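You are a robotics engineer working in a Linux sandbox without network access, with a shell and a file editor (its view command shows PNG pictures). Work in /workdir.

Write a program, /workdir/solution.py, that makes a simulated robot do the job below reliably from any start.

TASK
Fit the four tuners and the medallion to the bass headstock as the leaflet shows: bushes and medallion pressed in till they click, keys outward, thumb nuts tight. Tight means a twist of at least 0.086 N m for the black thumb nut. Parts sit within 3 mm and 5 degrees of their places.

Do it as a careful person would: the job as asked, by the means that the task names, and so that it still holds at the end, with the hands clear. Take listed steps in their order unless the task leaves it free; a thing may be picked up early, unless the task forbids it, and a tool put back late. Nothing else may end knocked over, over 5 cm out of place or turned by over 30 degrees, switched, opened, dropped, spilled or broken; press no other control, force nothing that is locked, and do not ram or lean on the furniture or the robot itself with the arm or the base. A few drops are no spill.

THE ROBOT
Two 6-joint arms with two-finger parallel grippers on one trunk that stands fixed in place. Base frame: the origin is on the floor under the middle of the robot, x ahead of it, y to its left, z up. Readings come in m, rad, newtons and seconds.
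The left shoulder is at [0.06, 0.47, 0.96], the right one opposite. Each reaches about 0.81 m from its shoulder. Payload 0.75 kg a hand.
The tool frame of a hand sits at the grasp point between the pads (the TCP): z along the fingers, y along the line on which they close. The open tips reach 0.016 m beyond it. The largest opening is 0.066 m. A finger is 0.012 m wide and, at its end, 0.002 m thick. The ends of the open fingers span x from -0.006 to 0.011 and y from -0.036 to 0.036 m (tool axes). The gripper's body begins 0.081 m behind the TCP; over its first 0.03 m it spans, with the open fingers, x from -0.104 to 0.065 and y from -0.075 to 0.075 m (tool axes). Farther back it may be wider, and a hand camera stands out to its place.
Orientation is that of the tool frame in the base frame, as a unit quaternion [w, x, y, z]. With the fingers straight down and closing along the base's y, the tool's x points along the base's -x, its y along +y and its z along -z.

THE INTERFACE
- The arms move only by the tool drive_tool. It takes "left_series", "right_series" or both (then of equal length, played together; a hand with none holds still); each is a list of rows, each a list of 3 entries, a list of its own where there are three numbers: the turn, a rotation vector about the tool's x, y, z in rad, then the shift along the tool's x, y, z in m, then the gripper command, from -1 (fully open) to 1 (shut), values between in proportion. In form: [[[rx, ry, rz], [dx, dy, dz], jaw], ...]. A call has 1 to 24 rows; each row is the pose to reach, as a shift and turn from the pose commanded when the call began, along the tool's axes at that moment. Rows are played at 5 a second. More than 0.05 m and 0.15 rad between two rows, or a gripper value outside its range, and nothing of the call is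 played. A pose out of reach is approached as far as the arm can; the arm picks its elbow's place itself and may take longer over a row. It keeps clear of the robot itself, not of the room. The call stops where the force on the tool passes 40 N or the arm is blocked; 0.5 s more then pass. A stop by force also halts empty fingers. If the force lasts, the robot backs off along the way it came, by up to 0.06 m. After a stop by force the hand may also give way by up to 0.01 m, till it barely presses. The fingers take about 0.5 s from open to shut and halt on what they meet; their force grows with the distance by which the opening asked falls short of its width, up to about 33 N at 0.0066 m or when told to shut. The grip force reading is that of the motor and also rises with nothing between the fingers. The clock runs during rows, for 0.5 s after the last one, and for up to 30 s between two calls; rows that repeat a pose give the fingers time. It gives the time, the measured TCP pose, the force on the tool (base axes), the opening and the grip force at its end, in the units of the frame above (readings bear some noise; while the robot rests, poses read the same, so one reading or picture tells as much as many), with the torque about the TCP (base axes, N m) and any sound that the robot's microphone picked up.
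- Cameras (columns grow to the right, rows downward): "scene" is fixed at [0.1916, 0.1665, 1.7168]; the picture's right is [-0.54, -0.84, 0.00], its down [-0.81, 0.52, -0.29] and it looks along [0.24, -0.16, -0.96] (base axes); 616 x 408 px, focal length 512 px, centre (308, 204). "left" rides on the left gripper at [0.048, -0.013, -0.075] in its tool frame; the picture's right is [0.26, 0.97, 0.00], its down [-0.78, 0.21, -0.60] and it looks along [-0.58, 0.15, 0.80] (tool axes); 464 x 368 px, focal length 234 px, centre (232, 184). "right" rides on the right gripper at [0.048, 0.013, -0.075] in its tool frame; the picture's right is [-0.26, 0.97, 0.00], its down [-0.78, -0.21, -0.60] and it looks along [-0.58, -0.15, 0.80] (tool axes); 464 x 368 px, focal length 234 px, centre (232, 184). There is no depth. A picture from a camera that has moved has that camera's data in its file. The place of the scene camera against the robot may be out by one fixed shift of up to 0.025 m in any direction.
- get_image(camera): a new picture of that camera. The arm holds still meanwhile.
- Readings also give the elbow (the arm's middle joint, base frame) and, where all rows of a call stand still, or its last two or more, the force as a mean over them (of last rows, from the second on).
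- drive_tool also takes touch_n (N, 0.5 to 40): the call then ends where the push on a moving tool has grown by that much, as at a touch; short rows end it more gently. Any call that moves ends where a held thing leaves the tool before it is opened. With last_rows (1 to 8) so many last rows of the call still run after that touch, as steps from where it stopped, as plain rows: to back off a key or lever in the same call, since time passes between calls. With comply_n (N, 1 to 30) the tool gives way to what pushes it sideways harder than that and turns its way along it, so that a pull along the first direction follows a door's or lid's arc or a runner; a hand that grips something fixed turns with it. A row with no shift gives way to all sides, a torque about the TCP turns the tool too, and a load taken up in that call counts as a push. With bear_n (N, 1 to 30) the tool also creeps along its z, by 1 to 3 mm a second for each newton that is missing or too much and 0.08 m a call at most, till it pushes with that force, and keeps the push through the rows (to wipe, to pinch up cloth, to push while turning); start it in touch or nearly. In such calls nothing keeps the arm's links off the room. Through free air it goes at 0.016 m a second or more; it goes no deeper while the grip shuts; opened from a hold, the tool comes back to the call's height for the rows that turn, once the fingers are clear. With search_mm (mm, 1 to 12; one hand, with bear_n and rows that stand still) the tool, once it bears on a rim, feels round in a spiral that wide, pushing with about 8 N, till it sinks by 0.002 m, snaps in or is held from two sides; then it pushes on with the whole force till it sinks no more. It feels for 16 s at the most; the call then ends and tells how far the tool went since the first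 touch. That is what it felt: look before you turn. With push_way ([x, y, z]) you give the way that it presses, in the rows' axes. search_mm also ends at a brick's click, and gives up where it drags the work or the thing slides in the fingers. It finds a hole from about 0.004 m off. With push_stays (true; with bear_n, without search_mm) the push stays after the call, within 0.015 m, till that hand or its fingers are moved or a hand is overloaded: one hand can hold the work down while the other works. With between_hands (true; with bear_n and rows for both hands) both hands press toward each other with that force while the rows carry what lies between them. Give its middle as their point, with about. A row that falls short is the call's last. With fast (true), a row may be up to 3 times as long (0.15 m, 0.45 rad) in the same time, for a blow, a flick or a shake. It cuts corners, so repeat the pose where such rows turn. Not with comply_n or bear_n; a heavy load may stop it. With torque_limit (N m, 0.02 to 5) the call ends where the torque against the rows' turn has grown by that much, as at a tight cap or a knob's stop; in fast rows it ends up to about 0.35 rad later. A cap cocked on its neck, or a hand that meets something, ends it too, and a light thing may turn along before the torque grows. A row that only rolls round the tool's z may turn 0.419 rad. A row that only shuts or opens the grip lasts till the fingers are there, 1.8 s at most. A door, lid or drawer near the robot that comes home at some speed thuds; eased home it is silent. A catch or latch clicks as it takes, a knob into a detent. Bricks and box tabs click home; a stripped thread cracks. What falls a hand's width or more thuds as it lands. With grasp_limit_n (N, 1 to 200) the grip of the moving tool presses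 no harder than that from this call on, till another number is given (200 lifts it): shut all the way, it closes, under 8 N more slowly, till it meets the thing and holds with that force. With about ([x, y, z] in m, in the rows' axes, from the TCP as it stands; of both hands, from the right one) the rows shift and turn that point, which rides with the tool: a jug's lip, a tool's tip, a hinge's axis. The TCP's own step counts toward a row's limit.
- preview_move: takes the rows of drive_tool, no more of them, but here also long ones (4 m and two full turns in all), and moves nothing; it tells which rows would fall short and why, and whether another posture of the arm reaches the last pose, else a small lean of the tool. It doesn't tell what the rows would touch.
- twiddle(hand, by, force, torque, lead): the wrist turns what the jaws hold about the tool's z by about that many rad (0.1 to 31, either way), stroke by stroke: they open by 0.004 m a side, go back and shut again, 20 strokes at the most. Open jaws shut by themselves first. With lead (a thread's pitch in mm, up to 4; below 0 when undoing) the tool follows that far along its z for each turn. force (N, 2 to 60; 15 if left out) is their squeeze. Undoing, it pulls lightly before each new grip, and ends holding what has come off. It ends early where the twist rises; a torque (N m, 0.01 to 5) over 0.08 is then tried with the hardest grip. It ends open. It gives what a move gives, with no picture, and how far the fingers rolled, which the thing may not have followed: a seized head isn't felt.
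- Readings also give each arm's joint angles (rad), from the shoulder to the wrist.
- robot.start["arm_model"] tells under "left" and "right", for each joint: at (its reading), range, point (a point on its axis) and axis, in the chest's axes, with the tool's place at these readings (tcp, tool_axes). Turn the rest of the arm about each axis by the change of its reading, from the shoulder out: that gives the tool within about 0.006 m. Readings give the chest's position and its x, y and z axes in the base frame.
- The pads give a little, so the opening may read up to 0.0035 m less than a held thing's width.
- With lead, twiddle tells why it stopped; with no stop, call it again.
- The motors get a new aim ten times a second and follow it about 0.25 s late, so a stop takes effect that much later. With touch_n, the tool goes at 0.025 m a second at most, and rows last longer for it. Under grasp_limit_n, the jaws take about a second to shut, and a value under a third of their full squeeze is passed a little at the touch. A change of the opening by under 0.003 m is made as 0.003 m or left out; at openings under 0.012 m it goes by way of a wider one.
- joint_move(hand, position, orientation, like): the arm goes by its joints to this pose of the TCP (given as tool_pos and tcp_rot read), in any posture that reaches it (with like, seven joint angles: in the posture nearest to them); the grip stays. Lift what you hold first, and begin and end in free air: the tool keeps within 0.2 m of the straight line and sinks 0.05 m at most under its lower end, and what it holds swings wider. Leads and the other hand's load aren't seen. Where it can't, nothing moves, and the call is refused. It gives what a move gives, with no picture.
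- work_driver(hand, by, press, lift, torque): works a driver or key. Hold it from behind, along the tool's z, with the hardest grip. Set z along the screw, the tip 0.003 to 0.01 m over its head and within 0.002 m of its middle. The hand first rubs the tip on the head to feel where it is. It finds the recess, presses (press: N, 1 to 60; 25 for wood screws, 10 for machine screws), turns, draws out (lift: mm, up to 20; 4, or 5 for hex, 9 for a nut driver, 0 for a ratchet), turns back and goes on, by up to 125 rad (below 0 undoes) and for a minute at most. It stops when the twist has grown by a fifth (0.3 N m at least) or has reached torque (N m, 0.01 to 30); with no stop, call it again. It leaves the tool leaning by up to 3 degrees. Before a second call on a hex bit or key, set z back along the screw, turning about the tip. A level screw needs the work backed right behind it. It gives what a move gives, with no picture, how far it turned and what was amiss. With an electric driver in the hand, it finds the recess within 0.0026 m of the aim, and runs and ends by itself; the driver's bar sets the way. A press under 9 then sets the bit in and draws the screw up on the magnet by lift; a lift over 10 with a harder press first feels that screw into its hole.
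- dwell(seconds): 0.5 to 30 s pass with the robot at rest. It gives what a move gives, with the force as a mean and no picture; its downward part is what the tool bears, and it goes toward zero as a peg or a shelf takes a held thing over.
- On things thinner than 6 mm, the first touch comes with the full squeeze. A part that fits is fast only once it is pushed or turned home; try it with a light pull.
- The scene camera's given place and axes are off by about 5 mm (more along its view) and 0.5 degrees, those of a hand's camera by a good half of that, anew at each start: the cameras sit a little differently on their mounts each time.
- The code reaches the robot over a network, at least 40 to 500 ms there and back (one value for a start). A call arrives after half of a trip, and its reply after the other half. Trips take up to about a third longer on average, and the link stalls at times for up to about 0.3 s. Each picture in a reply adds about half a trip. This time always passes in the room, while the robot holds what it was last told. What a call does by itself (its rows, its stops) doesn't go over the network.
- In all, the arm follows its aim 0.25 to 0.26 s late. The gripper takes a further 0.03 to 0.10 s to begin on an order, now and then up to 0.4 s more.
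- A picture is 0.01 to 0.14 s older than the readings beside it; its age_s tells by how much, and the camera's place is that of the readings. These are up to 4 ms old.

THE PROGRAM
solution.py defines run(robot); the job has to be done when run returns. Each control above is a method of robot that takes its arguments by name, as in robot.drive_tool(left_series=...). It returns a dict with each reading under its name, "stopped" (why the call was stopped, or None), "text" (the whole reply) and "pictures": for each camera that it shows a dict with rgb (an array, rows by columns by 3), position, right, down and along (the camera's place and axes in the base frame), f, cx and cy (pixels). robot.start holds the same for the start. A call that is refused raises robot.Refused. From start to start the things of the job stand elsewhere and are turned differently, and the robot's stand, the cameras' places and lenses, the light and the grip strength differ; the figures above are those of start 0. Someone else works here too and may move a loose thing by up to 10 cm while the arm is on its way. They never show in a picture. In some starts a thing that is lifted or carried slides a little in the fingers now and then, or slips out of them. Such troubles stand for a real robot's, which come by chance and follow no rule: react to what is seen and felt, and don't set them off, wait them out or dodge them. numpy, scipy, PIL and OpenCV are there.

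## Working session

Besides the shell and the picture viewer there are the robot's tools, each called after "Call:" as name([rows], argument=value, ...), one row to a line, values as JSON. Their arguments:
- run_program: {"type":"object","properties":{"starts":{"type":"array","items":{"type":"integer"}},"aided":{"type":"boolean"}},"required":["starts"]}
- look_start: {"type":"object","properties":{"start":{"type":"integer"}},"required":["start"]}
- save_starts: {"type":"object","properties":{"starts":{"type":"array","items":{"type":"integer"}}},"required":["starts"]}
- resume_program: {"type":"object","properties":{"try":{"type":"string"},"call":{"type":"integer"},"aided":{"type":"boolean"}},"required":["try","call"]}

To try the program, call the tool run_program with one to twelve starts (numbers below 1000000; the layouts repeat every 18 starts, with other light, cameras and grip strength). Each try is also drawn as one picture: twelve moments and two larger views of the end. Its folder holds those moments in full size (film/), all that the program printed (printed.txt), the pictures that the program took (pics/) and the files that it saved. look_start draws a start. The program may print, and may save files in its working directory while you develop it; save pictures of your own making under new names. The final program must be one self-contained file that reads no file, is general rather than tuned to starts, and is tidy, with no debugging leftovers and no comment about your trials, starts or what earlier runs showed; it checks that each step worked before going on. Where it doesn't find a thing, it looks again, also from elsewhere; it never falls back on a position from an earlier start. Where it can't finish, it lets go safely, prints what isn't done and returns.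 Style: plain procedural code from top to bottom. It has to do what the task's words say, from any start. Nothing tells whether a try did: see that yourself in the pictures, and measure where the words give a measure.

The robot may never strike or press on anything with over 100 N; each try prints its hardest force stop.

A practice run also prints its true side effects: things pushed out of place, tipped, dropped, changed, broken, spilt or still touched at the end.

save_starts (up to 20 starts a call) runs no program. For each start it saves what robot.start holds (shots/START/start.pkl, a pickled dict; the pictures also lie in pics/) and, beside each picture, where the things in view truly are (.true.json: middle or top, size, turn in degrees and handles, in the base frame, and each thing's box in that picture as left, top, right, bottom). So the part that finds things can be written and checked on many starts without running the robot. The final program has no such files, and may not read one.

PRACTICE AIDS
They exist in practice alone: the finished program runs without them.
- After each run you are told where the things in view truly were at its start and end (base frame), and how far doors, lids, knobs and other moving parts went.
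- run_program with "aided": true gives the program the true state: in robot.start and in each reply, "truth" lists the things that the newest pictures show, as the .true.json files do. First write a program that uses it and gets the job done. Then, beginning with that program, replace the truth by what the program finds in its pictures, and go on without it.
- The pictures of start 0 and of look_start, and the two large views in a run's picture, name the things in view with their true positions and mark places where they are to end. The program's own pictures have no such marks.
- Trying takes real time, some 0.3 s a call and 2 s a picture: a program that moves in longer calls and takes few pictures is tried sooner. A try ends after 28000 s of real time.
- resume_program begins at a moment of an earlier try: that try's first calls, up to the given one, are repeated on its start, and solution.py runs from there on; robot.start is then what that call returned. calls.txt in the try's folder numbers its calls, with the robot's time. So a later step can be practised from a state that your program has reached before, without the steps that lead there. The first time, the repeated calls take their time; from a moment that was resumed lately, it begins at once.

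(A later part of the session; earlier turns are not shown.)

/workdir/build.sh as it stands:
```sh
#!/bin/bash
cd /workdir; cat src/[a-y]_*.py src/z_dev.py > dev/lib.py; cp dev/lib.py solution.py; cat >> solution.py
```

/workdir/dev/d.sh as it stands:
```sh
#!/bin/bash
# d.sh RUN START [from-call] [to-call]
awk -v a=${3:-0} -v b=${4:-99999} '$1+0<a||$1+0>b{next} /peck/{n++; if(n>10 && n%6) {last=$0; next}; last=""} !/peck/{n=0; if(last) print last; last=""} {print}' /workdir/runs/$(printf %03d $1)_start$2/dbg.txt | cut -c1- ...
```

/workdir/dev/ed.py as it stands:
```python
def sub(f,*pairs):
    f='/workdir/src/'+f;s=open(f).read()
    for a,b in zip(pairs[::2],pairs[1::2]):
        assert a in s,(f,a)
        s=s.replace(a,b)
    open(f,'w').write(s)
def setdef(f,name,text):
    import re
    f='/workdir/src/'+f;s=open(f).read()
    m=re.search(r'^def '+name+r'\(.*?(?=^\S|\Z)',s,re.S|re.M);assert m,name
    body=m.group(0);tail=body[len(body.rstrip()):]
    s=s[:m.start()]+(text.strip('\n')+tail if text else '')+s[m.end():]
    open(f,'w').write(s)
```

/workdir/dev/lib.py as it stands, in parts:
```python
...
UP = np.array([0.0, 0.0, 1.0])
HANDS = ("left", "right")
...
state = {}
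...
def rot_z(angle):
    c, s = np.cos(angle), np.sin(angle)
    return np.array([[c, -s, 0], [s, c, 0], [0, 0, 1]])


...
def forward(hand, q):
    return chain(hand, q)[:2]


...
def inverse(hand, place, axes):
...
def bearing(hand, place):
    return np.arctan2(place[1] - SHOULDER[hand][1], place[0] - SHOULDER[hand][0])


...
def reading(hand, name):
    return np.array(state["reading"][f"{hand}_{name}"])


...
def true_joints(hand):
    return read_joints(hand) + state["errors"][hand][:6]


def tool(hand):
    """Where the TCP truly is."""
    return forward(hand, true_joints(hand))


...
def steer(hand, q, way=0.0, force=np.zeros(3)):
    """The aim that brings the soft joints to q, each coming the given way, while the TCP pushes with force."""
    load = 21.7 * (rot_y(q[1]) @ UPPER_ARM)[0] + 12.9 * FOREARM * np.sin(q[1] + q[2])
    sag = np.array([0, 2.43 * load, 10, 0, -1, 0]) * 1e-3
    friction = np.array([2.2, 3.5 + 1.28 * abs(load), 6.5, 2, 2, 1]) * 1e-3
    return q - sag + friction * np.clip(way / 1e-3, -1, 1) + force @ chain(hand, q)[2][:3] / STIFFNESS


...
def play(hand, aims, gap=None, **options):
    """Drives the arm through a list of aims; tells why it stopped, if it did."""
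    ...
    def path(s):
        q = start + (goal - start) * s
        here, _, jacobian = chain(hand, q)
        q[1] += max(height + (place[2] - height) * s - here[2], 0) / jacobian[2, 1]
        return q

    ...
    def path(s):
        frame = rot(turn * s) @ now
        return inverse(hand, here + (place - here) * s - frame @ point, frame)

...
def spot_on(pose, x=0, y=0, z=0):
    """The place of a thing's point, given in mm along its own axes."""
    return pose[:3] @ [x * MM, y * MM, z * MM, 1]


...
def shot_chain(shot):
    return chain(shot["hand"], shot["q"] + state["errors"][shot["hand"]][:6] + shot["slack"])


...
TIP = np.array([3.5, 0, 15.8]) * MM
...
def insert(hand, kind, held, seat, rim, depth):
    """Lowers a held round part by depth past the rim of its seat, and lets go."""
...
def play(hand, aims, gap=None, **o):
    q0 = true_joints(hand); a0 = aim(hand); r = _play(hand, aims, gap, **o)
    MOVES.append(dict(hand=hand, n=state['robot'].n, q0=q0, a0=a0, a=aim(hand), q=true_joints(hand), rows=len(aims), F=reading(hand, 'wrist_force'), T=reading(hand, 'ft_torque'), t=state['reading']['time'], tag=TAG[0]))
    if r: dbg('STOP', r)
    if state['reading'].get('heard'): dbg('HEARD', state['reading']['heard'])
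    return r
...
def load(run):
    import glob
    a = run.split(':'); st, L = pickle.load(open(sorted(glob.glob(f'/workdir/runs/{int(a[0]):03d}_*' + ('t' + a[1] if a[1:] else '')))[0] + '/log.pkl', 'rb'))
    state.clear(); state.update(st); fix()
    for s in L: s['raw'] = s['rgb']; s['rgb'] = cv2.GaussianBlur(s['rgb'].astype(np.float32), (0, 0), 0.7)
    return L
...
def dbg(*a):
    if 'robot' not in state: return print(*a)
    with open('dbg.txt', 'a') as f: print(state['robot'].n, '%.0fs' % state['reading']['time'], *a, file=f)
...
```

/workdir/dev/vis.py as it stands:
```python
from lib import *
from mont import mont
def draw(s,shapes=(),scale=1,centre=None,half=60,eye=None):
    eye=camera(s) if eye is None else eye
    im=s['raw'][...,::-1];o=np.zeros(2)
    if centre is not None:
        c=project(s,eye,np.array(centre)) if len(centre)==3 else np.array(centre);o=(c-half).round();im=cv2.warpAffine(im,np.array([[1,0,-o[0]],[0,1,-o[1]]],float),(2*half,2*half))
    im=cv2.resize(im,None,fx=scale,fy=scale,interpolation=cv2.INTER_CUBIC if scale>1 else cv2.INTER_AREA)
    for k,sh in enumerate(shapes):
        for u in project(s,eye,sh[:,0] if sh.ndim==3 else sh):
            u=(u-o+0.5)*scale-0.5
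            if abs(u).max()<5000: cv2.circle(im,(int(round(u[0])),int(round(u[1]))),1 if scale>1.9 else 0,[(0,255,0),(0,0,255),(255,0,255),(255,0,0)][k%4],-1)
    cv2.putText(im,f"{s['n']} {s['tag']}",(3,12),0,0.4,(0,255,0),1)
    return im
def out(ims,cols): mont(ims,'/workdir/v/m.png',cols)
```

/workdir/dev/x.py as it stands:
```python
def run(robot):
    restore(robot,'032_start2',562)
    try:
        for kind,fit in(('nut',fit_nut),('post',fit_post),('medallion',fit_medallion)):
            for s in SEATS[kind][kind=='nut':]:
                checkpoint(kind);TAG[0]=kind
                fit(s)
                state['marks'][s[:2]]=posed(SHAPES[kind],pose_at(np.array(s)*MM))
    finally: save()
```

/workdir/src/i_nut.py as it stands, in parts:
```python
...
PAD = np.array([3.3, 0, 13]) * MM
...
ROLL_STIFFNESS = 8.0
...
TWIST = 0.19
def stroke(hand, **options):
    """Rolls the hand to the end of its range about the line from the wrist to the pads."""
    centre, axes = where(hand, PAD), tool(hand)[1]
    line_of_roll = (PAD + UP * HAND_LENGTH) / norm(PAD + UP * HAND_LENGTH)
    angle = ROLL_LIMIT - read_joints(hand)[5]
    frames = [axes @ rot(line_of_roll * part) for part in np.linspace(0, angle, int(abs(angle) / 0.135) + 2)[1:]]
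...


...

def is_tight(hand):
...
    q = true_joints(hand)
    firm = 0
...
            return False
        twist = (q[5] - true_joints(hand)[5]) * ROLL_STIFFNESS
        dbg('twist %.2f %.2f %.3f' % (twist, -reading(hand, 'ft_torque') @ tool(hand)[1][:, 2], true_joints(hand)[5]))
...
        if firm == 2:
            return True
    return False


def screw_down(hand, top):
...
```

Call:
resume_program(try="032_start2", call=562, aided=true)

```text
start 2: the program crashed; ended at 1399 s after 239 calls; force stops 0; side effects: bt nut1 is still touched; picture: runs/033_start2/film.png
truly, at the start (base frame, m): tuner plate middle [0.46, 0.117, 0.746], turned -120.0 degrees; geared string post middle [0.441, -0.069, 0.769], turned -90.0 degrees; tuner plate middle [0.453, 0.282, 0.746], turned -59.0 degrees; geared string post middle [0.441, -0.123, 0.769], turned -90.0 degrees; tuner plate middle [0.574, 0.203, 0.746], turned -89.0 degrees; geared string post middle [0.441, -0.177, 0.769], turned -90.0 degrees; tuner plate middle [0.614, 0.334, 0.746], turned -62.0 degrees; geared string post middle [0.441, -0.231, 0.769], turned -90.0 degrees; brass bush middle [0.361, 0.18, 0.757], turned -90.0 degrees; black thumb nut middle [0.361, -0.07, 0.766], turned -90.0 degrees; brass bush middle [0.354, 0.115, 0.757], turned -93.0 degrees; black thumb nut middle [0.361, -0.12, 0.766], turned -90.0 degrees; brass bush middle [0.361, 0.08, 0.757], turned -90.0 degrees; black thumb nut middle [0.361, -0.17, 0.766], turned -90.0 degrees; brass bush middle [0.361, 0.03, 0.757], turned -90.0 degrees; black thumb nut middle [0.361, -0.22, 0.766], turned -90.0 degrees
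truly, at the end (base frame, m): tuner plate middle [0.578, 0.017, 0.79], turned 90.0 degrees; geared string post middle [0.441, -0.069, 0.769], turned -90.0 degrees; tuner plate middle [0.578, 0.088, 0.79], turned 90.0 degrees; geared string post middle [0.441, -0.123, 0.769], turned -90.0 degrees; tuner plate middle [0.488, 0.038, 0.79], turned -89.0 degrees; geared string post middle [0.441, -0.177, 0.769], turned -90.0 degrees; tuner plate middle [0.488, 0.108, 0.79], turned -89.0 degrees; geared string post middle [0.441, -0.231, 0.769], turned -90.0 degrees; brass bush middle [0.512, 0.108, 0.78], turned -90.0 degrees; black thumb nut middle [0.554, 0.111, 0.796], turned -63.0 degrees; brass bush middle [0.554, 0.088, 0.78], turned -85.0 degrees; black thumb nut middle [0.512, 0.085, 0.796], turned -6.0 degrees; brass bush middle [0.512, 0.038, 0.78], turned -81.0 degrees; black thumb nut middle [0.361, -0.17, 0.766], turned -90.0 degrees; brass bush middle [0.554, 0.018, 0.781], turned -74.0 degrees; black thumb nut middle [0.361, -0.22, 0.766], turned -90.0 degrees
Traceback (most recent call last):
  File "solution.py", line 1251, in run
    fit(s)
    ~~~^^^
  File "solution.py", line 1171, in fit_nut
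    screw_down(hand, spot_on(head, *seat))
    ~~~~~~~~~~^^^^^^^^^^^^^^^^^^^^^^^^^^^^
  File "solution.py", line 1160, in screw_down
    raise RuntimeError("the nut does not get tight")
RuntimeError: the nut does not get tight
```

```bash
cd /workdir && dev/d.sh 33 2 | grep -v 'regrip\|peek truth.* 0.79[789]\]'
```

```text
563 962s CHECKPOINT nut
565 967s FETCH nut left lean 27
568 971s sight [-0. -0.2 0. -0. 0. 0. ] 0.88
570 975s at [-0.1 0.4 -0.5] F [8 0 -2] gap 0.0339
572 976s hold [-0.6 0.3 0. 0. 0. -0. ] 0.82 tilt 0.0 gap 0.0166 truth [0.36, -0.119, 0.767] tilt 0 yaw -90.0
573 979s held [-1.5 0.2 56.5] F [15 2 -1] gap 0.0166
576 983s hold [-0.1 -0.2 0. -0. 0. -0. ] 0.34 tilt 0.3 gap 0.0166 truth [0.513, 0.084, 0.812] tilt 0 yaw -68.0
576 983s head [0.3 0.3 -0. 0. 0. 0. ]
577 985s peck [-0.9 0. 1.4] F [-5 -1 -2] gap 0.0166
578 987s peck [0.2 -0.2 0.1] F [0 0 -2] gap 0.0166
579 988s peck [-0.3 -0.4 -0.5] F [-1 0 -1] gap 0.0166
580 990s peck [-0.1 0. -2.8] F [1 0 0] gap 0.0166
581 991s peck [-0.2 -0.3 -4. ] F [-1 0 -1] gap 0.0166
582 991s peek truth [0.512, 0.085, 0.803] tilt 1 yaw -68.0
584 993s peek truth [0.512, 0.085, 0.801] tilt 0 yaw -68.0
592 1014s turned 5.5 [-0.4 0.1 2.1] F [2 0 -1] gap 0.0166
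593 1014s peek truth [0.512, 0.085, 0.803] tilt 4 yaw -19.0
603 1044s turned 11.0 [-0.1 -0.2 0.6] F [6 0 1] gap 0.017
604 1044s peek truth [0.512, 0.085, 0.801] tilt 0 yaw 18.0
610 1070s turned 16.5 [-0.4 -0.6 2.1] F [0 1 -2] gap 0.0168
611 1070s peek truth [0.512, 0.085, 0.8] tilt 0 yaw 54.0
625 1104s turned 22.0 [-0.2 -0.3 2.8] F [-2 0 1] gap 0.0166
633 1127s turned 27.5 [-0.3 -0.3 1.6] F [4 0 1] gap 0.0168
641 1149s turned 33.0 [-0.1 -0.3 1.5] F [-1 1 0] gap 0.0168
649 1172s turned 38.5 [-0.3 -0.3 1.3] F [-5 0 0] gap 0.0168
658 1193s STOP stopped in row 3 (left hand): the torque grew by the amount asked
658 1193s turned 42.0 [0.1 -0.4 3.2] F [-3 -1 -2] gap 0.017
659 1193s peek truth [0.512, 0.085, 0.796] tilt 0 yaw -11.0
668 1207s twist 0.08 0.05 -0.075
669 1208s twist 0.08 0.03 -0.048
670 1210s twist 0.03 0.02 -0.016
678 1222s STOP stopped in row 2 (left hand): the torque grew by the amount asked
678 1222s turned 42.0 [-0.6 0. -0.1] F [-2 -1 0] gap 0.0174
679 1222s peek truth [0.512, 0.085, 0.796] tilt 0 yaw -5.0
687 1234s twist 0.02 -0.02 -0.066
697 1249s STOP stopped in row 3 (left hand): the torque grew by the amount asked
697 1249s turned 42.3 [-0.5 0.3 -0.6] F [-2 -1 -1] gap 0.0171
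707 1263s twist 0.02 0.03 -0.066
716 1277s STOP stopped in row 3 (left hand): the torque grew by the amount asked
716 1277s turned 42.6 [0.1 -0. 0.4] F [-2 0 0] gap 0.0171
717 1277s peek truth [0.512, 0.085, 0.796] tilt 0 yaw -6.0
723 1286s twist 0.01 0.00 -0.067
729 1296s STOP stopped in row 3 (left hand): the torque grew by the amount asked
729 1296s turned 42.8 [0.3 -0.2 -0.3] F [-3 0 1] gap 0.0173
739 1309s twist 0.03 0.00 -0.068
745 1318s STOP stopped in row 3 (left hand): the torque grew by the amount asked
745 1318s turned 42.9 [-1.2 0.6 -0.1] F [-3 1 0] gap 0.0171
753 1329s twist 0.02 0.05 -0.067
759 1338s STOP stopped in row 3 (left hand): the torque grew by the amount asked
759 1338s turned 43.2 [0.1 -0.2 0.8] F [-3 0 -1] gap 0.0171
760 1338s peek truth [0.512, 0.085, 0.796] tilt 0 yaw -7.0
768 1351s twist 0.02 0.02 -0.069
775 1362s STOP stopped in row 3 (left hand): the torque grew by the amount asked
775 1362s turned 43.2 [-0.4 -0. 0.9] F [-2 0 0] gap 0.017
785 1376s twist 0.02 -0.05 -0.066
792 1387s STOP stopped in row 3 (left hand): the torque grew by the amount asked
792 1387s turned 43.5 [-0.1 0.1 -0.3] F [-3 0 0] gap 0.0171
793 1387s peek truth [0.512, 0.085, 0.796] tilt 0 yaw -6.0
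801 1399s twist 0.03 -0.02 -0.067
```

```bash
cd /workdir && python - <<'E'
import sys; sys.path.insert(0,'dev')
from ed import *
setdef('i_nut.py','is_tight','''
def is_tight(hand):
    """Twists the gripped nut in small steps, past a ridge of its rim; tells whether it stands firm against that."""
    q = true_joints(hand)
    firm = 0
    for _ in range(28):
        q[5] = true_joints(hand)[5] + TWIST / ROLL_STIFFNESS * (1.15 if firm else 1.5)
        if play(hand, [steer(hand, q)] * 2):
            return False
        twist = (q[5] - true_joints(hand)[5]) * ROLL_STIFFNESS
        dbg('twist %.2f %.2f %.3f' % (twist, -reading(hand, 'ft_torque') @ tool(hand)[1][:, 2], true_joints(hand)[5]))
        firm = firm + 1 if twist > 0.75 * TWIST else 0
        if firm == 2:
            return True
    return False
''')
sub('i_nut.py','''    return play(hand, [steer(hand, inverse(hand, centre - frame @ PAD, frame)) for frame in frames], **options)''',
'''    return play(hand, [steer(hand, inverse(hand, centre - frame @ PAD, frame), 0, -3 * UP) for frame in frames], **options)''')
E
./build.sh < dev/x.py
```

```text
(no output)
```

Call:
resume_program(try="032_start2", call=562, aided=true)

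```text
start 2: the program crashed; ended at 1916 s after 583 calls; force stops 0; side effects: none; picture: runs/034_start2/film.png
truly, at the start (base frame, m): tuner plate middle [0.46, 0.117, 0.746], turned -120.0 degrees; geared string post middle [0.441, -0.069, 0.769], turned -90.0 degrees; tuner plate middle [0.453, 0.282, 0.746], turned -59.0 degrees; geared string post middle [0.441, -0.123, 0.769], turned -90.0 degrees; tuner plate middle [0.574, 0.203, 0.746], turned -89.0 degrees; geared string post middle [0.441, -0.177, 0.769], turned -90.0 degrees; tuner plate middle [0.614, 0.334, 0.746], turned -62.0 degrees; geared string post middle [0.441, -0.231, 0.769], turned -90.0 degrees; brass bush middle [0.361, 0.18, 0.757], turned -90.0 degrees; black thumb nut middle [0.361, -0.07, 0.766], turned -90.0 degrees; brass bush middle [0.354, 0.115, 0.757], turned -93.0 degrees; black thumb nut middle [0.361, -0.12, 0.766], turned -90.0 degrees; brass bush middle [0.361, 0.08, 0.757], turned -90.0 degrees; black thumb nut middle [0.361, -0.17, 0.766], turned -90.0 degrees; brass bush middle [0.361, 0.03, 0.757], turned -90.0 degrees; black thumb nut middle [0.361, -0.22, 0.766], turned -90.0 degrees
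truly, at the end (base frame, m): tuner plate middle [0.578, 0.017, 0.79], turned 90.0 degrees; geared string post middle [0.522, 0.098, 0.798], turned -99.0 degrees; tuner plate middle [0.578, 0.088, 0.79], turned 90.0 degrees; geared string post middle [0.554, 0.088, 0.772], turned -72.0 degrees; tuner plate middle [0.488, 0.038, 0.79], turned -89.0 degrees; geared string post middle [0.512, 0.038, 0.772], turned -79.0 degrees; tuner plate middle [0.488, 0.108, 0.79], turned -89.0 degrees; geared string post middle [0.554, 0.018, 0.772], turned -78.0 degrees; brass bush middle [0.512, 0.108, 0.78], turned -90.0 degrees; black thumb nut middle [0.554, 0.111, 0.796], turned -63.0 degrees; black thumb nut middle [0.512, 0.085, 0.796], turned -62.0 degrees; brass bush middle [0.512, 0.038, 0.78], turned -81.0 degrees; black thumb nut middle [0.554, 0.041, 0.8], turned 90.0 degrees; brass bush middle [0.554, 0.018, 0.781], turned -72.0 degrees; black thumb nut middle [0.512, 0.015, 0.801], turned -116.0 degrees; round blue medallion middle [0.361, -0.02, 0.757], turned -82.0 degrees
Traceback (most recent call last):
  File "solution.py", line 1250, in run
    fit(s)
    ~~~^^^
  File "solution.py", line 966, in fit_medallion
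    hand, held = fetch("medallion", seat)
                 ~~~~~^^^^^^^^^^^^^^^^^^^
  File "solution.py", line 904, in fetch
    held = check_hold(hand, take(hand), kind, np.linalg.inv(tool_pose(hand)) @ pose)
  File "solution.py", line 883, in check_hold
    raise RuntimeError(f"the {kind} is not in the fingers")
RuntimeError: the medallion is not in the fingers
```

```bash
cd /workdir && dev/d.sh 34 2 | awk '/twist/{printf "%s/%s ",$4,$5; t=1; next} t{print ""; t=0} {print}' | grep -v 'regrip\|peek truth.* 0.79[789]\] tilt 0' | tail -n +14
```

```text
585 997s peck [0.4 0.4 -1.4] F [-3 1 0] gap 0.0166
586 998s peck [-0.4 -0.3 -4. ] F [-2 0 -1] gap 0.0165
587 998s peek truth [0.512, 0.085, 0.803] tilt 1 yaw -64.0
589 1000s peek truth [0.512, 0.085, 0.801] tilt 0 yaw -64.0
597 1024s turned 5.5 [0.7 0.4 -1.7] F [0 -1 0] gap 0.017
598 1024s peek truth [0.512, 0.085, 0.801] tilt 0 yaw -19.0
606 1049s turned 11.0 [0.3 0.1 -0.8] F [9 0 3] gap 0.017
607 1049s peek truth [0.512, 0.085, 0.8] tilt 0 yaw 18.0
614 1071s turned 16.5 [0.3 0.1 1.5] F [-3 0 -1] gap 0.0168
623 1096s turned 22.0 [0.3 0.2 1.6] F [3 -1 2] gap 0.0168
630 1116s turned 27.5 [0.3 0. 0.2] F [-3 0 0] gap 0.017
639 1142s turned 33.0 [0.3 0.2 0.7] F [4 0 1] gap 0.0168
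648 1162s STOP stopped in row 5 (left hand): the torque grew by the amount asked
648 1162s turned 36.7 [0.7 -0.3 0.7] F [-3 -1 -3] gap 0.0173
649 1162s peek truth [0.512, 0.085, 0.796] tilt 0 yaw -57.0
0.11/0.15 0.13/0.13 0.11/0.12 0.19/0.23 0.13/0.20 0.14/0.17 0.14/0.19 0.16/0.18 0.15/0.12 
664 1181s peek truth [0.512, 0.085, 0.796] tilt 0 yaw -62.0
666 1184s CHECKPOINT nut
670 1194s FETCH nut right lean 43
673 1198s sight [0.2 0. 0. 0. -0. 0. ] 0.75
682 1212s at [0.6 -0.9 1.3] F [-2 0 -1] gap 0.0339
684 1214s hold [2. -0.6 0. 0. -0. -0. ] 0.7 tilt 0.0 gap 0.0163 truth [0.362, -0.17, 0.767] tilt 4 yaw -89.0
685 1217s held [2.4 -3.5 62.2] F [1 -1 0] gap 0.0163
688 1222s hold [0. 0.1 0. 0.3 -0.2 4.8] 0.68 tilt 3.7 gap 0.0163 truth [0.555, 0.039, 0.813] tilt 0 yaw -85.0
688 1222s head [0.4 -0.5 -0.1 -0. 0. 0.2]
689 1224s peck [1.3 -1.2 7.7] F [0 0 -1] gap 0.0163
690 1225s peck [-1. -0.3 4.5] F [-5 1 -1] gap 0.0163
691 1227s peck [-0.6 -1.4 1.5] F [1 -1 -1] gap 0.0163
692 1228s peck [0.4 -1.1 2. ] F [-7 2 0] gap 0.0163
693 1230s peck [-0.2 -1. -0.3] F [-6 1 -1] gap 0.0163
694 1231s peck [0.9 -0.8 -1.1] F [-9 0 -1] gap 0.0163
695 1232s peck [0.3 -0.8 -1.6] F [-2 0 -1] gap 0.0163
696 1234s peck [0.3 -1.5 -3.2] F [2 0 -1] gap 0.0163
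697 1235s peck [0.2 -0.5 -6. ] F [-4 2 -3] gap 0.0163
698 1235s peek truth [0.554, 0.041, 0.801] tilt 0 yaw -85.0
700 1238s peek truth [0.554, 0.041, 0.801] tilt 0 yaw -86.0
704 1246s head [0.3 -0.2 0.1 -0. -0. -0. ]
712 1259s STOP stopped in row 5 (left hand): the torque grew by the amount asked
712 1259s turned 0.5 [-1.8 -0.8 -1.6] F [-7 -1 0] gap 0.0166
713 1259s peek truth [0.552, 0.041, 0.802] tilt 15 yaw -123.0
0.02/0.05 0.02/0.01 0.04/-0.02 -0.01/-0.03 0.06/0.02 0.05/-0.02 0.04/-0.03 0.05/-0.01 -0.01/-0.04 0.08/0.07 0.02/0.00 0.07/0.05 0.04/0.04 0.06/0.08 0.04/0.04 0.07/0.09 0.10/0.09 0.10/0.10 0.11/0.13 0.12/0.09 0.08/0.09 0.05/0.04 0.01/0.04 0.03/0.05 0.05/0.05 0.03/0.06 0.03/0.03 0.02/0.02 
753 1314s STOP stopped in row 4 (left hand): the torque grew by the amount asked
753 1314s turned 0.8 [-1.2 -0.1 -0.5] F [-9 0 0] gap 0.017
754 1314s peek truth [0.553, 0.041, 0.803] tilt 9 yaw 172.0
0.02/-0.01 -0.00/-0.06 0.06/-0.00 -0.01/-0.03 0.01/-0.01 0.04/-0.03 0.02/0.05 0.01/-0.03 -0.01/-0.06 0.03/0.01 0.05/0.03 -0.01/-0.01 0.04/0.08 0.04/0.03 0.09/0.07 0.08/0.07 0.05/0.01 0.07/0.08 0.05/0.03 0.06/0.03 0.05/0.02 0.04/-0.01 0.01/0.03 0.04/0.03 0.06/0.05 0.01/0.05 0.03/0.06 -0.01/-0.01 
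796 1386s turned 6.3 [-0.1 -0.1 -0.1] F [15 -1 2] gap 0.0176
797 1386s peek truth [0.554, 0.041, 0.801] tilt 0 yaw 89.0
805 1411s turned 11.8 [0.1 0.1 1.2] F [9 -1 3] gap 0.0174
806 1411s peek truth [0.554, 0.041, 0.8] tilt 0 yaw 125.0
815 1428s STOP stopped in row 3 (left hand): the torque grew by the amount asked
815 1428s turned 12.1 [-0.9 0.8 0.3] F [-8 0 0] gap 0.0179
816 1428s peek truth [0.554, 0.041, 0.8] tilt 0 yaw 106.0
-0.01/-0.07 0.03/0.00 0.08/-0.00 0.10/0.04 0.04/0.05 0.09/0.12 0.09/0.10 0.07/0.11 0.10/0.14 0.11/0.11 0.13/0.13 0.16/0.17 0.14/0.17 0.16/0.23 0.16/0.16 
838 1456s peek truth [0.554, 0.041, 0.8] tilt 0 yaw 90.0
840 1460s CHECKPOINT nut
844 1469s FETCH nut right lean 27
847 1473s sight [0.5 0.3 0. -0. 0. 0. ] 0.92
856 1487s at [0.3 0.3 0.3] F [-2 0 0] gap 0.0339
858 1488s hold [0.6 0.8 0. 0. 0. -0. ] 0.85 tilt 0.0 gap 0.0162 truth [0.361, -0.219, 0.767] tilt 0 yaw -90.0
859 1492s held [3.4 -0.1 61.4] F [1 1 -2] gap 0.0162
862 1496s hold [0.2 0.2 0. 0. 0. 0.1] 0.46 tilt 0.8 gap 0.0162 truth [0.514, 0.014, 0.816] tilt 1 yaw -83.0
862 1496s head [0.6 -0.2 0.1 -0. -0. 0. ]
863 1498s peck [0.3 -0.5 7.9] F [6 -1 -1] gap 0.0162
864 1500s peck [-1.1 -0.1 5.3] F [1 0 -1] gap 0.0162
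865 1501s peck [0.7 -0.3 4.3] F [3 0 0] gap 0.0162
866 1503s peck [0.9 -0.1 4.2] F [8 0 -1] gap 0.0162
867 1504s peck [0.3 -0.8 3. ] F [-4 1 0] gap 0.0162
868 1506s peck [-0.2 -0.7 -0.5] F [-6 0 -2] gap 0.0162
869 1507s peck [0.3 0.2 -3.6] F [7 1 0] gap 0.0162
870 1507s peek truth [0.512, 0.015, 0.803] tilt 0 yaw -84.0
872 1509s peek truth [0.512, 0.015, 0.801] tilt 0 yaw -84.0
876 1518s head [0. -0.2 0.1 -0. -0. 0. ]
885 1540s turned 5.5 [-1.2 0.6 -2.8] F [5 0 0] gap 0.0166
886 1540s peek truth [0.511, 0.016, 0.802] tilt 14 yaw -58.0
893 1554s STOP stopped in row 5 (left hand): the torque grew by the amount asked
893 1554s turned 6.1 [-0.6 1.5 0. ] F [8 0 0] gap 0.0182
894 1554s peek truth [0.512, 0.015, 0.801] tilt 0 yaw -96.0
0.02/-0.01 0.03/-0.01 0.06/0.04 0.02/0.03 0.08/0.05 0.02/0.05 0.11/0.16 0.11/0.15 0.12/0.12 0.06/0.05 0.10/0.04 0.18/0.18 0.06/0.06 0.10/0.17 0.11/0.10 0.14/0.10 0.16/0.13 
919 1587s peek truth [0.512, 0.015, 0.801] tilt 0 yaw -123.0
921 1590s CHECKPOINT post
924 1597s FETCH post left lean 27
927 1600s sight [-0.7 -0.1 -0. -0. -0. -0. ] 0.98
936 1615s at [-0. -0.1 1.2] F [0 0 -1] gap 0.0339
938 1616s hold [-0.4 -0.3 -0. -0. -0. -0. ] 0.91 tilt 0.0 gap 0.0211 truth [0.44, -0.069, 0.769] tilt 2 yaw -90.0
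939 1620s held [-0.1 -0.3 73.5] F [11 0 -1] gap 0.0211
942 1623s hold [-0.2 0.1 0. -0. -0. -0. ] 0.67 tilt 0.9 gap 0.0211 truth [0.515, 0.107, 0.818] tilt 3 yaw -74.0
942 1623s head [-0.1 -0.1 -0. 0. -0. -0.1]
943 1625s peck [-0.6 -0.3 3. ] F [0 0 -1] gap 0.0211
944 1627s peck [-0. -0. -0.5] F [-2 0 -1] gap 0.0211
945 1628s peck [0.5 -0.2 -0. ] F [-2 0 0] gap 0.0211
946 1630s peck [0.5 0.6 -0.4] F [3 1 0] gap 0.0211
947 1631s peck [0.6 0.3 -0.5] F [2 0 0] gap 0.0211
948 1633s peck [1. -0.5 -0.3] F [0 0 -1] gap 0.0211
949 1634s peck [1.5 -0.1 0.1] F [5 0 1] gap 0.0211
950 1636s peck [1.1 0.3 -0.2] F [2 1 -1] gap 0.0211
951 1638s peck [0.7 0.9 -0.3] F [0 -1 0] gap 0.0211
952 1639s peck [-0.2 -0.1 -0.4] F [-1 0 -1] gap 0.0211
954 1642s peck [0.5 0.7 -0.5] F [-2 0 -1] gap 0.0211
960 1651s peck [0.9 0. -0.4] F [3 0 -1] gap 0.0211
966 1660s peck [1.8 0.4 -0.2] F [-4 0 1] gap 0.0211
972 1668s peck [1.3 0.6 -0.6] F [0 0 1] gap 0.0211
978 1677s peck [0.3 0.8 -1.2] F [0 -1 0] gap 0.0211
980 1679s hold [-0. 0.9 -0. -0. -0. -0. ] 0.42 tilt 0.7 gap 0.0211 truth [0.519, 0.102, 0.817] tilt 22 yaw -70.0
980 1679s head [-0.2 0.1 -0. 0. 0. -0. ]
981 1681s peck [-0.8 1.7 0.3] F [-5 0 -1] gap 0.0211
982 1682s peck [-0.1 1.1 -1.5] F [1 0 -1] gap 0.0211
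983 1684s peck [0.8 1.1 -1.6] F [-4 0 -2] gap 0.0211
984 1685s peck [1. 1.1 -1.6] F [-3 0 -1] gap 0.0211
985 1686s peck [1.1 1. -1.6] F [-5 1 0] gap 0.0211
986 1688s peck [1.2 0.9 -1.6] F [-4 0 -1] gap 0.0211
987 1689s peck [0.9 0.9 -1.7] F [-4 0 0] gap 0.0211
988 1691s peck [1. 0.8 -1.6] F [-1 -1 -1] gap 0.0211
989 1692s peck [-0.1 1. -1.9] F [-4 0 0] gap 0.0211
990 1694s peck [0.8 1.1 -2. ] F [3 0 0] gap 0.0211
992 1696s peck [0.1 0.9 -2.1] F [2 0 -2] gap 0.0211
998 1705s peck [0.3 0.8 -3.2] F [-7 -1 -1] gap 0.0211
1004 1714s peck [-0.2 1. -4.5] F [-4 0 -1] gap 0.0211
1010 1723s peck [1.5 1. -10. ] F [-2 1 -1] gap 0.0211
1016 1732s peck [2.3 -0.5 -11.9] F [4 0 0] gap 0.0211
1018 1734s hold [-0.2 0.7 -0. -0. -0. -0. ] 0.33 tilt 0.6 gap 0.0211 truth [0.522, 0.095, 0.82] tilt 44 yaw -70.0
1018 1734s head [0. 0.1 -0. 0. 0. -0.1]
1019 1736s peck [-0.5 0.7 -2. ] F [0 0 0] gap 0.0211
1020 1737s peck [-0.4 2.1 -7.4] F [-1 1 -2] gap 0.0211
1021 1738s peck [-0.5 2.4 -10.3] F [-7 0 -1] gap 0.0211
1022 1740s peck [-0.1 2.1 -13.7] F [-3 -1 -2] gap 0.0211
1023 1740s peek truth [0.524, 0.096, 0.806] tilt 46 yaw -69.0
1025 1742s peek truth [0.522, 0.098, 0.798] tilt 74 yaw -99.0
1026 1744s CHECKPOINT post
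1028 1746s FETCH post left lean 43
1031 1750s sight [0.2 0.1 -0. 0. -0. -0. ] 0.93
1034 1755s at [0.5 -0.3 -0.1] F [-8 -1 1] gap 0.0339
1036 1756s hold [-0.5 0. -0. 0. 0. 0. ] 0.78 tilt 0.0 gap 0.021 truth [0.44, -0.123, 0.769] tilt 0 yaw -90.0
1037 1760s held [0.4 0.7 70.2] F [10 1 -2] gap 0.0211
1041 1766s hold [-0.1 -0. -0. 0. 0. -0.1] 0.53 tilt 0.2 gap 0.0211 truth [0.554, 0.086, 0.816] tilt 1 yaw -69.0
1041 1766s head [-0. -0.1 -0.1 0. -0. -0.1]
1042 1768s peck [0.2 -0.2 2.1] F [-1 0 0] gap 0.0211
1043 1769s peck [-0.1 -1.4 0.1] F [3 0 0] gap 0.0211
1044 1771s peck [-1. -0.3 -1.9] F [-4 0 0] gap 0.0211
1045 1772s peck [-1. -0. -5.5] F [-4 -2 -2] gap 0.0211
1046 1774s peck [-0.3 -0.2 -9. ] F [-2 0 -1] gap 0.0211
1047 1775s peck [-0.4 -0. -13.1] F [1 1 -1] gap 0.0211
1048 1775s peek truth [0.554, 0.088, 0.799] tilt 1 yaw -70.0
1050 1777s peek truth [0.554, 0.088, 0.772] tilt 0 yaw -72.0
1051 1779s CHECKPOINT post
1054 1784s FETCH post right lean 32
1057 1788s sight [0. 0.4 -0. 0. -0. -0. ] 0.91
1066 1802s at [0.5 0.3 1.3] F [-2 1 1] gap 0.0338
1068 1803s hold [0.2 -0.3 -0. -0. 0. -0. ] 0.84 tilt 0.0 gap 0.0211 truth [0.441, -0.177, 0.769] tilt 1 yaw -90.0
1069 1807s held [-0.2 -1.9 75.3] F [2 0 -2] gap 0.0211
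1072 1811s hold [-0. 0.1 -0. -0. 0. -0.1] 0.73 tilt 0.6 gap 0.0211 truth [0.511, 0.037, 0.818] tilt 1 yaw -81.0
1072 1811s head [0.2 -0.3 -0. -0. -0. -0.2]
1073 1813s peck [-0.7 -0.2 5. ] F [-9 0 -2] gap 0.0211
1074 1815s peck [-0.3 -1.1 4.4] F [-3 0 -1] gap 0.0211
1075 1816s peck [-1.1 0.6 2.2] F [10 0 -1] gap 0.0211
1076 1818s peck [-0.7 -0.5 -0.3] F [10 0 0] gap 0.0211
1077 1819s peck [-0.4 -0.3 -0.2] F [-2 0 0] gap 0.0211
1078 1821s peck [-0.6 -0.3 -0. ] F [3 1 0] gap 0.0211
1079 1822s peck [-0.1 -0.8 -0.1] F [-4 0 -1] gap 0.0211
1080 1824s peck [-0.2 -0.4 -0.3] F [-3 1 0] gap 0.0211
1081 1825s peck [0.6 -0.1 -0.4] F [4 0 0] gap 0.0211
1082 1826s peck [0.8 -0.4 -0.5] F [-4 1 0] gap 0.0211
1084 1829s peck [0.5 0.1 -0.4] F [4 0 1] gap 0.0211
1090 1838s peck [-1. -0.4 -4.6] F [10 -1 0] gap 0.0211
1096 1847s peck [-0.6 -0.5 -12. ] F [0 0 0] gap 0.0211
1097 1848s peck [-0.5 -0.4 -13.3] F [6 0 -2] gap 0.0211
1098 1848s peek truth [0.511, 0.038, 0.8] tilt 3 yaw -79.0
1100 1850s peek truth [0.512, 0.038, 0.772] tilt 0 yaw -79.0
1101 1852s CHECKPOINT post
1103 1855s FETCH post right lean 37
1106 1860s sight [-0. -0.4 -0. -0. -0. -0. ] 0.77
1109 1865s at [-0.2 -0.4 0.7] F [-2 0 0] gap 0.0339
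1111 1866s hold [1.7 0.2 -0. -0. 0. -0. ] 0.78 tilt 0.0 gap 0.021 truth [0.442, -0.231, 0.769] tilt 1 yaw -90.0
1112 1870s held [-0.3 -2.5 74.9] F [2 1 -2] gap 0.021
1115 1875s hold [0. 0.1 -0. -0. 0. -0. ] 0.72 tilt 0.5 gap 0.021 truth [0.554, 0.016, 0.817] tilt 1 yaw -78.0
1115 1875s head [0. -0.2 -0. -0. -0. -0.3]
1116 1877s peck [-1.4 -1.2 0.5] F [0 1 -2] gap 0.021
1117 1878s peck [-0.3 -1.5 -1.2] F [-8 0 -1] gap 0.021
1118 1880s peck [0.1 -0.8 -3.3] F [3 -1 -2] gap 0.021
1119 1881s peck [-0.4 -1.5 -5.7] F [8 -1 -1] gap 0.021
1120 1882s peck [-0.8 -1.2 -8.7] F [4 0 0] gap 0.021
1121 1884s peck [-1.5 -1.6 -11. ] F [1 1 -1] gap 0.021
1122 1885s peck [-1.1 -1. -11.1] F [-4 0 -1] gap 0.021
1123 1887s peck [-0.3 -0.7 -11.1] F [6 0 -1] gap 0.021
1124 1888s peck [-1.3 -1.1 -12.3] F [-2 0 -1] gap 0.021
1125 1888s peek truth [0.554, 0.017, 0.801] tilt 3 yaw -77.0
1127 1890s peek truth [0.554, 0.018, 0.772] tilt 0 yaw -78.0
1128 1892s CHECKPOINT medallion
1130 1894s FETCH medallion right lean 23
1134 1900s sight [0.1 0. -0. 0. -0. -0. ] 1.0
1143 1914s at [-0.6 -0.1 1.5] F [-2 0 -1] gap 0.0339
```

```bash
cd /workdir/dev && cat > q5.py <<'E'
from vis import *
L=load('34:2');S={s['n']:s for s in L}
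ims=[]
for n in(927,938,942,1031,1036,1041,1072,1115,1050,1130,1134,L[-1]['n']):
    s=S[n];P,A,_=shot_chain(s)
    c=P+A@TIP if n!=1130 else spot_on(state['head'],-171,-83,-25)
    ims.append(draw(s,[],3,c,60))
out(ims,4)
E
python q5.py
```

```text
(no output)
```

View /workdir/v/m.png

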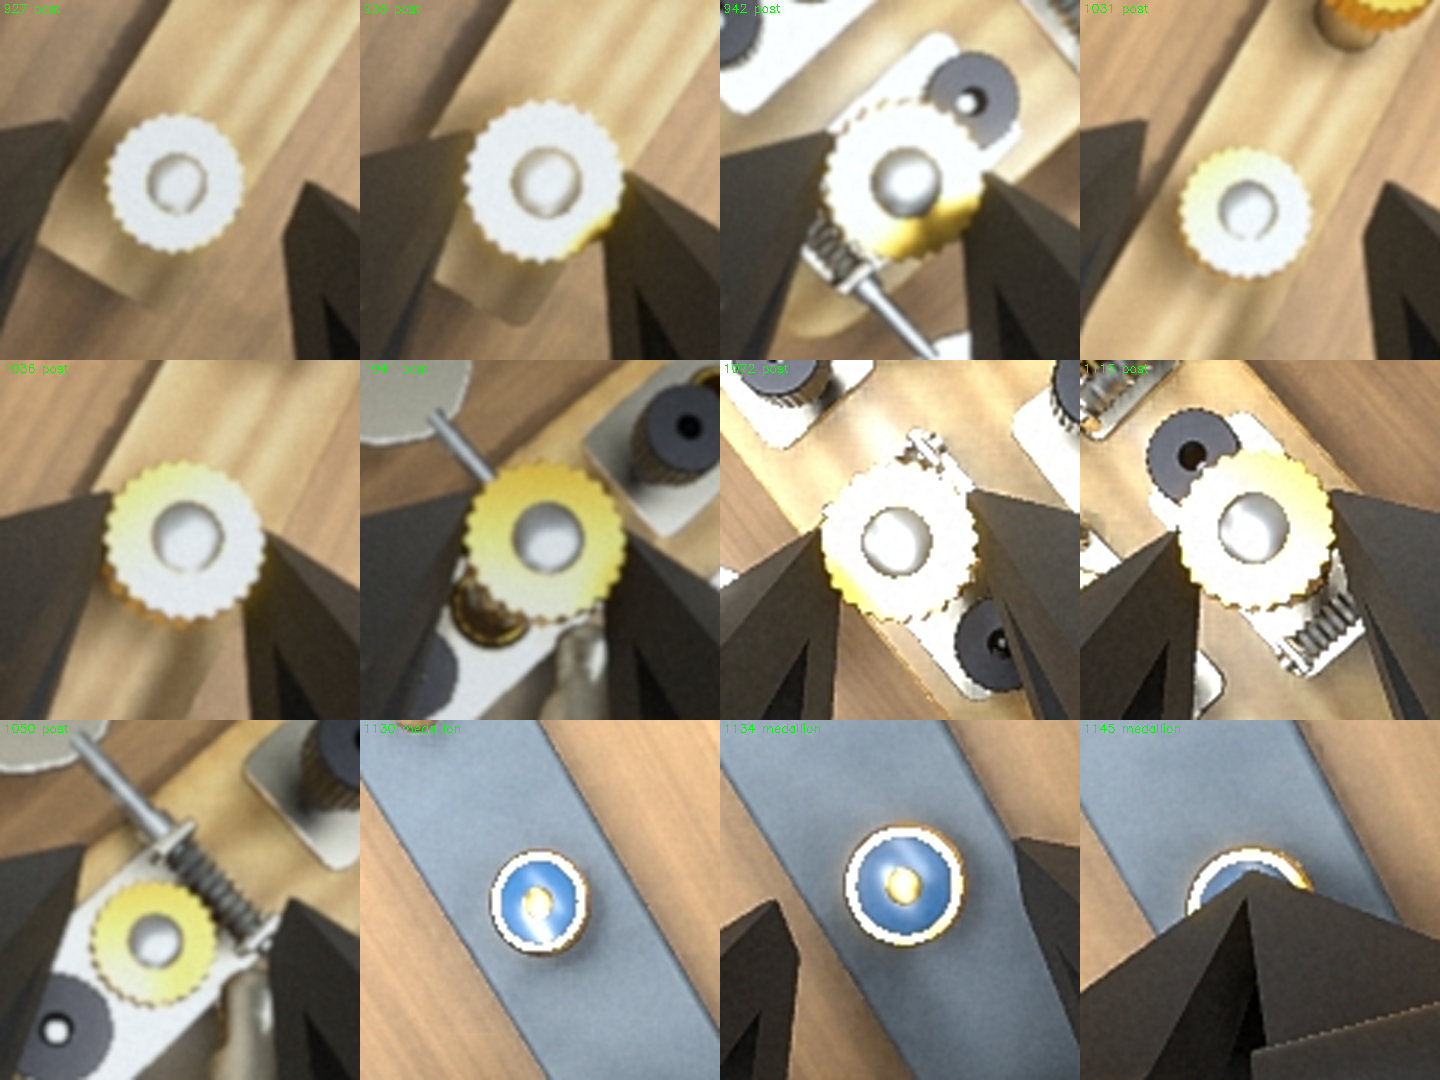

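```bash
cd /workdir/dev && cat > q6.py <<'E'
from lib import *
load('34:2');M=pickle.load(open('/workdir/runs/034_start2/moves.pkl','rb'))
for a,b in((674,682),(928,936),(1058,1066),(1135,1143)):
    print()
    for m in M:
        if a<=m['n']<=b:
            h=m['hand'];tip=lambda q:(lambda P,A:P+A@TIP)(*forward(h,q))
            g=m['a'].copy()
            for i in range(4): g=g+m['a']-steer(h,g)
            A=rot_z(bearing(h,tip(g)))
            print(m['n'],h[0],'want',((tip(g)-tip(m['q0']))@A*1e3).round(1),'miss',((tip(m['q'])-tip(g))@A*1e3).round(1),'dq want',((g-m['q0'])*1e3).round(1),'got',((m['q']-m['q0'])*1e3).round(1))
E
python q6.py | sed 's/  */ /g'
```

```text
674 r want [ -0.6 2. -20. ] miss [ 3.8 -2.9 3.3] dq want [ 4.2 71.5 -4.8 100. 47.5 -110.7] got [ 0.5 67. -12.5 103.6 43.6 -112.3]
675 r want [-3.9 2.8 -3.8] miss [ 0.9 -1.9 0.9] dq want [ -0. 3.6 0. -49. -8.5 60.1] got [ -0.9 1.2 -0.8 -37. -12.6 52.3]
676 r want [-0.8 2. -0.5] miss [ 0.1 -0.9 0.2] dq want [ 0. 1. 0. -22.2 3.2 29.1] got [ -2.8 -0. -1.4 -32. 0.8 35.9]
677 r want [-0. 0.9 -0.2] miss [ 0.3 -1.4 0.6] dq want [-0. 1.5 0. -5. 4.2 7.8] got [-0.5 -0.6 0.4 4.8 0.8 4.8]
678 r want [-0.3 1.4 -0.6] miss [ 1.5 -1.7 1.7] dq want [ 0. 2.8 0. -9.1 5.6 13.5] got [-0.3 -0.2 -0.3 9.6 5. -4.7]
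679 r want [-1.5 1.6 -1.8] miss [ 1.2 -1.4 1.7] dq want [ 0. 3.5 0. -20.2 0.8 25.8] got [ 0.4 -0.4 -0.1 -4.7 -1.9 13.6]
680 r want [-1.2 1.4 -1.6] miss [ 0.9 -1.2 1.5] dq want [ -0. 3.6 0. -15.2 1.8 19.9] got [-0.4 -0.4 -0.5 -9.1 -1.4 15.9]
681 r want [-0.9 1.2 -1.5] miss [ 0.8 -1.1 1.5] dq want [ -0. 3.9 0. -10. 2.9 13.6] got [-1.1 0.1 -0.8 -8.4 0.3 17.1]
682 r want [-0.8 1.1 -1.5] miss [ 0.6 -0.9 1.5] dq want [ 0. 3.9 0. -9.1 2.9 12.5] got [ -2. 0.1 -0.3 -11.8 1.7 16.1]

928 l want [ -0.6 -0.9 -17.2] miss [0.1 1.9 2.2] dq want [ -2.3 19.8 21.7 -4.1 -44.8 7.5] got [ 0.1 16.7 20. -1.5 -40.5 2.3]
929 l want [-0.1 -1.9 -2.6] miss [-1. 0.1 -1.2] dq want [ 0. 4.8 0. -12.8 -2.3 5. ] got [-0.1 8.8 -7. -8.9 9.6 -0.3]
930 l want [ 1. -0.1 1.7] miss [ 1.7 -0.3 2.6] dq want [ 0. -2.1 0. -1.6 -3.4 1.3] got [ -0.4 -0.1 -12.2 -1. 3.9 3.1]
931 l want [-1.7 0.3 -3.3] miss [-0.2 -0. -0.4] dq want [ 0. 4.1 0. 3.7 5. -2.4] got [ 0.4 6.1 -3.3 2.8 9. 1.6]
932 l want [0.2 0. 0.9] miss [0.6 0.6 0.2] dq want [ 0. -1.5 0. 0.3 0.3 -0.2] got [ 0.2 0.2 -3.8 3.2 0.8 0.5]
933 l want [-0.6 -0.6 -0.4] miss [-0.6 0.3 0.4] dq want [ 0. 0.2 -0. -3. 3.3 0.3] got [ 0. -0.5 -1.5 0.3 9.1 -3.2]
934 l want [ 0.6 -0.3 -0.4] miss [-0.8 0.2 -0.9] dq want [ 0. 1.4 -0. -3. -4.2 1.9] got [-0.3 2.9 -1.8 0.4 0.8 -0.7]
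935 l want [ 0.8 -0.2 1.1] miss [0.6 0.1 2.5] dq want [ 0. -1.2 -0. -1.9 -2.8 1.2] got [ 0.2 -5.2 0.4 -2.3 -3.2 -0.4]
936 l want [-0.7 -0.1 -3.1] miss [-0. -0.1 1.6] dq want [ 0. 4.8 0. -0.8 -0.8 0.4] got [-0.1 -0. 5. -1.8 -3.7 0. ]

1058 r want [ 1.5 0.8 -17.6] miss [ 0.9 -0.8 1.9] dq want [ 1.6 48.4 1.2 157.2 -35.3 -158.1] got [ 0.3 45. -0.7 149.3 -34.3 -157.8]
1059 r want [-0.9 0.8 -2.2] miss [-0.5 -1.1 0.3] dq want [ 0. 4.6 0. 5.9 3.1 -3.6] got [-3.2 3.1 -0.8 -9.7 8. 3.4]
1060 r want [ 0.6 1.1 -0.1] miss [ 0.6 -0.1 1.2] dq want [ 0. 1.6 0. 28.8 1.6 -25.5] got [ -1.9 -0. -0.2 43.9 4.1 -42.2]
1061 r want [-0.6 0.1 -1.4] miss [-0.5 -1.1 0.5] dq want [ 0. 2.6 0. -3.2 0.8 3.5] got [ -2.3 0.7 -0.3 -19.8 3.3 11.4]
1062 r want [ 0.5 1.1 -0.3] miss [-0.7 -0.4 0.5] dq want [ 0. 2.2 0. 27.9 1.8 -24.7] got [-1.3 -0. -0.8 5.6 6.9 -6.6]
1063 r want [ 0.7 0.4 -0.5] miss [ 1.1 -0.5 1.5] dq want [ 0. 2.7 0. 24.4 -2. -23.7] got [ -1.5 0.7 -0.3 38.9 -2.7 -44.1]
1064 r want [-1.1 0.5 -1.6] miss [0.4 0.1 1.2] dq want [ 0. 2.8 0. -6.3 3.5 7.9] got [-0.6 0.5 -0.7 -6.8 5.9 1.8]
1065 r want [-0.4 -0.1 -1.1] miss [-0.6 -1.4 0.5] dq want [-0. 2.4 0. -0.6 -0.6 0.2] got [ -2.8 0.1 0.2 -18. 1.6 16.2]
1066 r want [ 0.6 1.4 -0.3] miss [0.4 0.3 1.3] dq want [ 0. 2.7 0. 34. 2.3 -29.9] got [ -0.2 0.3 -0.8 33.7 5.1 -32.2]

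1135 r want [ 1.2 0.7 -15.5] miss [ 1.6 -1. 3. ] dq want [ 1.8 35.8 -3.2 15.4 -33.1 -10.7] got [ -0.4 32. -7.2 16.6 -29.5 -15.1]
1136 r want [-1.7 1. -3.5] miss [-0.1 -0.7 1.1] dq want [ 0. 6.3 0. 7.9 3.2 -4.9] got [ -2.2 4.1 -0.4 11.1 6.8 -14.6]
1137 r want [ 0.1 0.6 -0.7] miss [-1.1 -0.3 0.5] dq want [-0. 1.8 0. 7.5 -1.3 -5.6] got [-0.2 -0.6 0.9 1.7 4.5 -7.2]
1138 r want [ 1.1 0.3 -0.4] miss [-0.5 -1.1 0.4] dq want [-0. 2. 0. 7.4 -7.1 -7. ] got [-1.1 0.9 -0.9 -1. -2.9 -1.7]
1139 r want [ 0.5 1.1 -0.4] miss [ 0.1 -0.3 1. ] dq want [ 0. 1.6 0. 13.4 -2.3 -10.1] got [ -0.2 -0.4 -0.4 10. -0.5 -10.6]
1140 r want [-0.1 0.3 -1.1] miss [-1.1 -0.1 0.6] dq want [ 0. 2.4 0. 4.1 -1.3 -3.2] got [-1.5 0.2 0. 6. 6.8 -8.1]
1141 r want [ 1.1 0.1 -0.5] miss [-0.4 -1.3 1. ] dq want [ 0. 2.2 0. 6. -7.2 -6.1] got [-1.4 -0.7 0.8 -1.7 -4.7 -6.7]
1142 r want [ 0.4 1.3 -1. ] miss [-0.9 -0.5 1.4] dq want [ 0. 3. 0. 15.6 -3.2 -12. ] got [ -1. -0.5 -0.6 10.2 5.7 -10.5]
1143 r want [ 0.9 0.5 -1.4] miss [-0.6 -0.1 1.6] dq want [ 0. 4. 0. 10.1 -7.4 -9.1] got [-1. -0.1 0.4 10.4 -0.5 -9.2]
```

```bash
cd /workdir/dev && cat > q6.py <<'E'
from lib import *
import glob
for r in sys.argv[1:]:
  load(r);a=r.split(':');M=pickle.load(open(f'/workdir/runs/{int(a[0]):03d}_start{a[1]}/moves.pkl','rb'))
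  txt=open(f'/workdir/runs/{int(a[0]):03d}_start{a[1]}/dbg.txt').read().split('\n')
  skip={int(l.split()[0]) for l in txt if any(k in l for k in('peck','twist','turned','press'))}
  for h in HANDS:
    W,E,N=[],[],[]
    for m in M:
        if m['hand']==h and m['rows']>2 and m['n'] not in skip:
            g=m['a'].copy()
            for i in range(4): g=g+m['a']-steer(h,g)
            W.append(g-m['q0']);E.append(m['q']-g);N.append(abs(W[-1][0])<1e-6)
    W,E,N=np.array(W)*1e3,np.array(E)*1e3,np.array(N)
    for nm,sel in(('long',~N),('nudge',N)):
        print(r,h,nm,sel.sum(),' | '.join(' '.join('%.1f'%np.median(E[sel&c,j]) if (sel&c).sum()>2 else '-' for c in(W[:,j]<-1,abs(W[:,j])<=1,W[:,j]>1))+' s%.1f'%(1.48*np.median(abs(E[sel,j]-np.median(E[sel,j])))) for j in range(6)))
E
python q6.py 34:2 32:2
```

```text
34:2 left long 48 0.5 0.3 2.0 s1.7 | 2.6 - -2.5 s4.4 | -0.1 - -4.2 s5.6 | -0.1 - 0.7 s2.3 | 1.0 - 1.0 s4.9 | -0.9 - 0.7 s2.7
34:2 left nudge 47 - -0.0 - s0.3 | 1.7 -0.7 1.6 s2.3 | -2.3 -0.9 - s2.2 | 1.2 0.4 0.4 s1.6 | 4.3 0.8 2.5 s4.3 | 0.7 -0.2 -1.6 s1.8
34:2 right long 30 -2.7 -0.6 -2.7 s2.1 | 0.2 - -4.1 s2.9 | -4.2 - -1.8 s4.7 | -2.3 - -4.1 s5.6 | 3.5 - 3.3 s4.1 | 3.4 - 1.6 s6.4
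34:2 right nudge 41 - -0.9 - s1.0 | 2.0 -0.5 -2.3 s1.5 | -2.0 -0.7 - s0.9 | 1.6 - -4.4 s13.7 | 2.5 2.2 -0.6 s3.9 | -0.5 - -3.2 s12.6
32:2 left long 27 1.3 -0.4 3.8 s1.9 | 0.8 - -5.1 s5.6 | 2.6 - -1.6 s6.0 | 0.2 - -1.7 s2.3 | 1.1 - -2.6 s4.0 | 1.2 - -1.1 s3.0
32:2 left nudge 41 - 0.1 - s0.4 | 0.4 -0.2 -2.3 s3.2 | -1.0 -0.3 - s2.3 | -0.2 -0.1 -0.2 s0.9 | 1.6 4.1 1.9 s4.2 | 2.5 0.0 -0.3 s1.1
32:2 right long 6 - - 3.5 s2.9 | - - -2.9 s2.4 | 0.1 - -4.3 s3.3 | -0.9 - - s1.0 | - - -1.6 s1.5 | - - 2.7 s1.4
32:2 right nudge 0 - - - snan | - - - snan | - - - snan | - - - snan | - - - snan | - - - snan
numpy/_core/fromnumeric.py:3860: RuntimeWarning: Mean of empty slice.
  return _methods._mean(a, axis=axis, dtype=dtype,
numpy/_core/_methods.py:144: RuntimeWarning: invalid value encountered in scalar divide
  ret = ret.dtype.type(ret / rcount)
```

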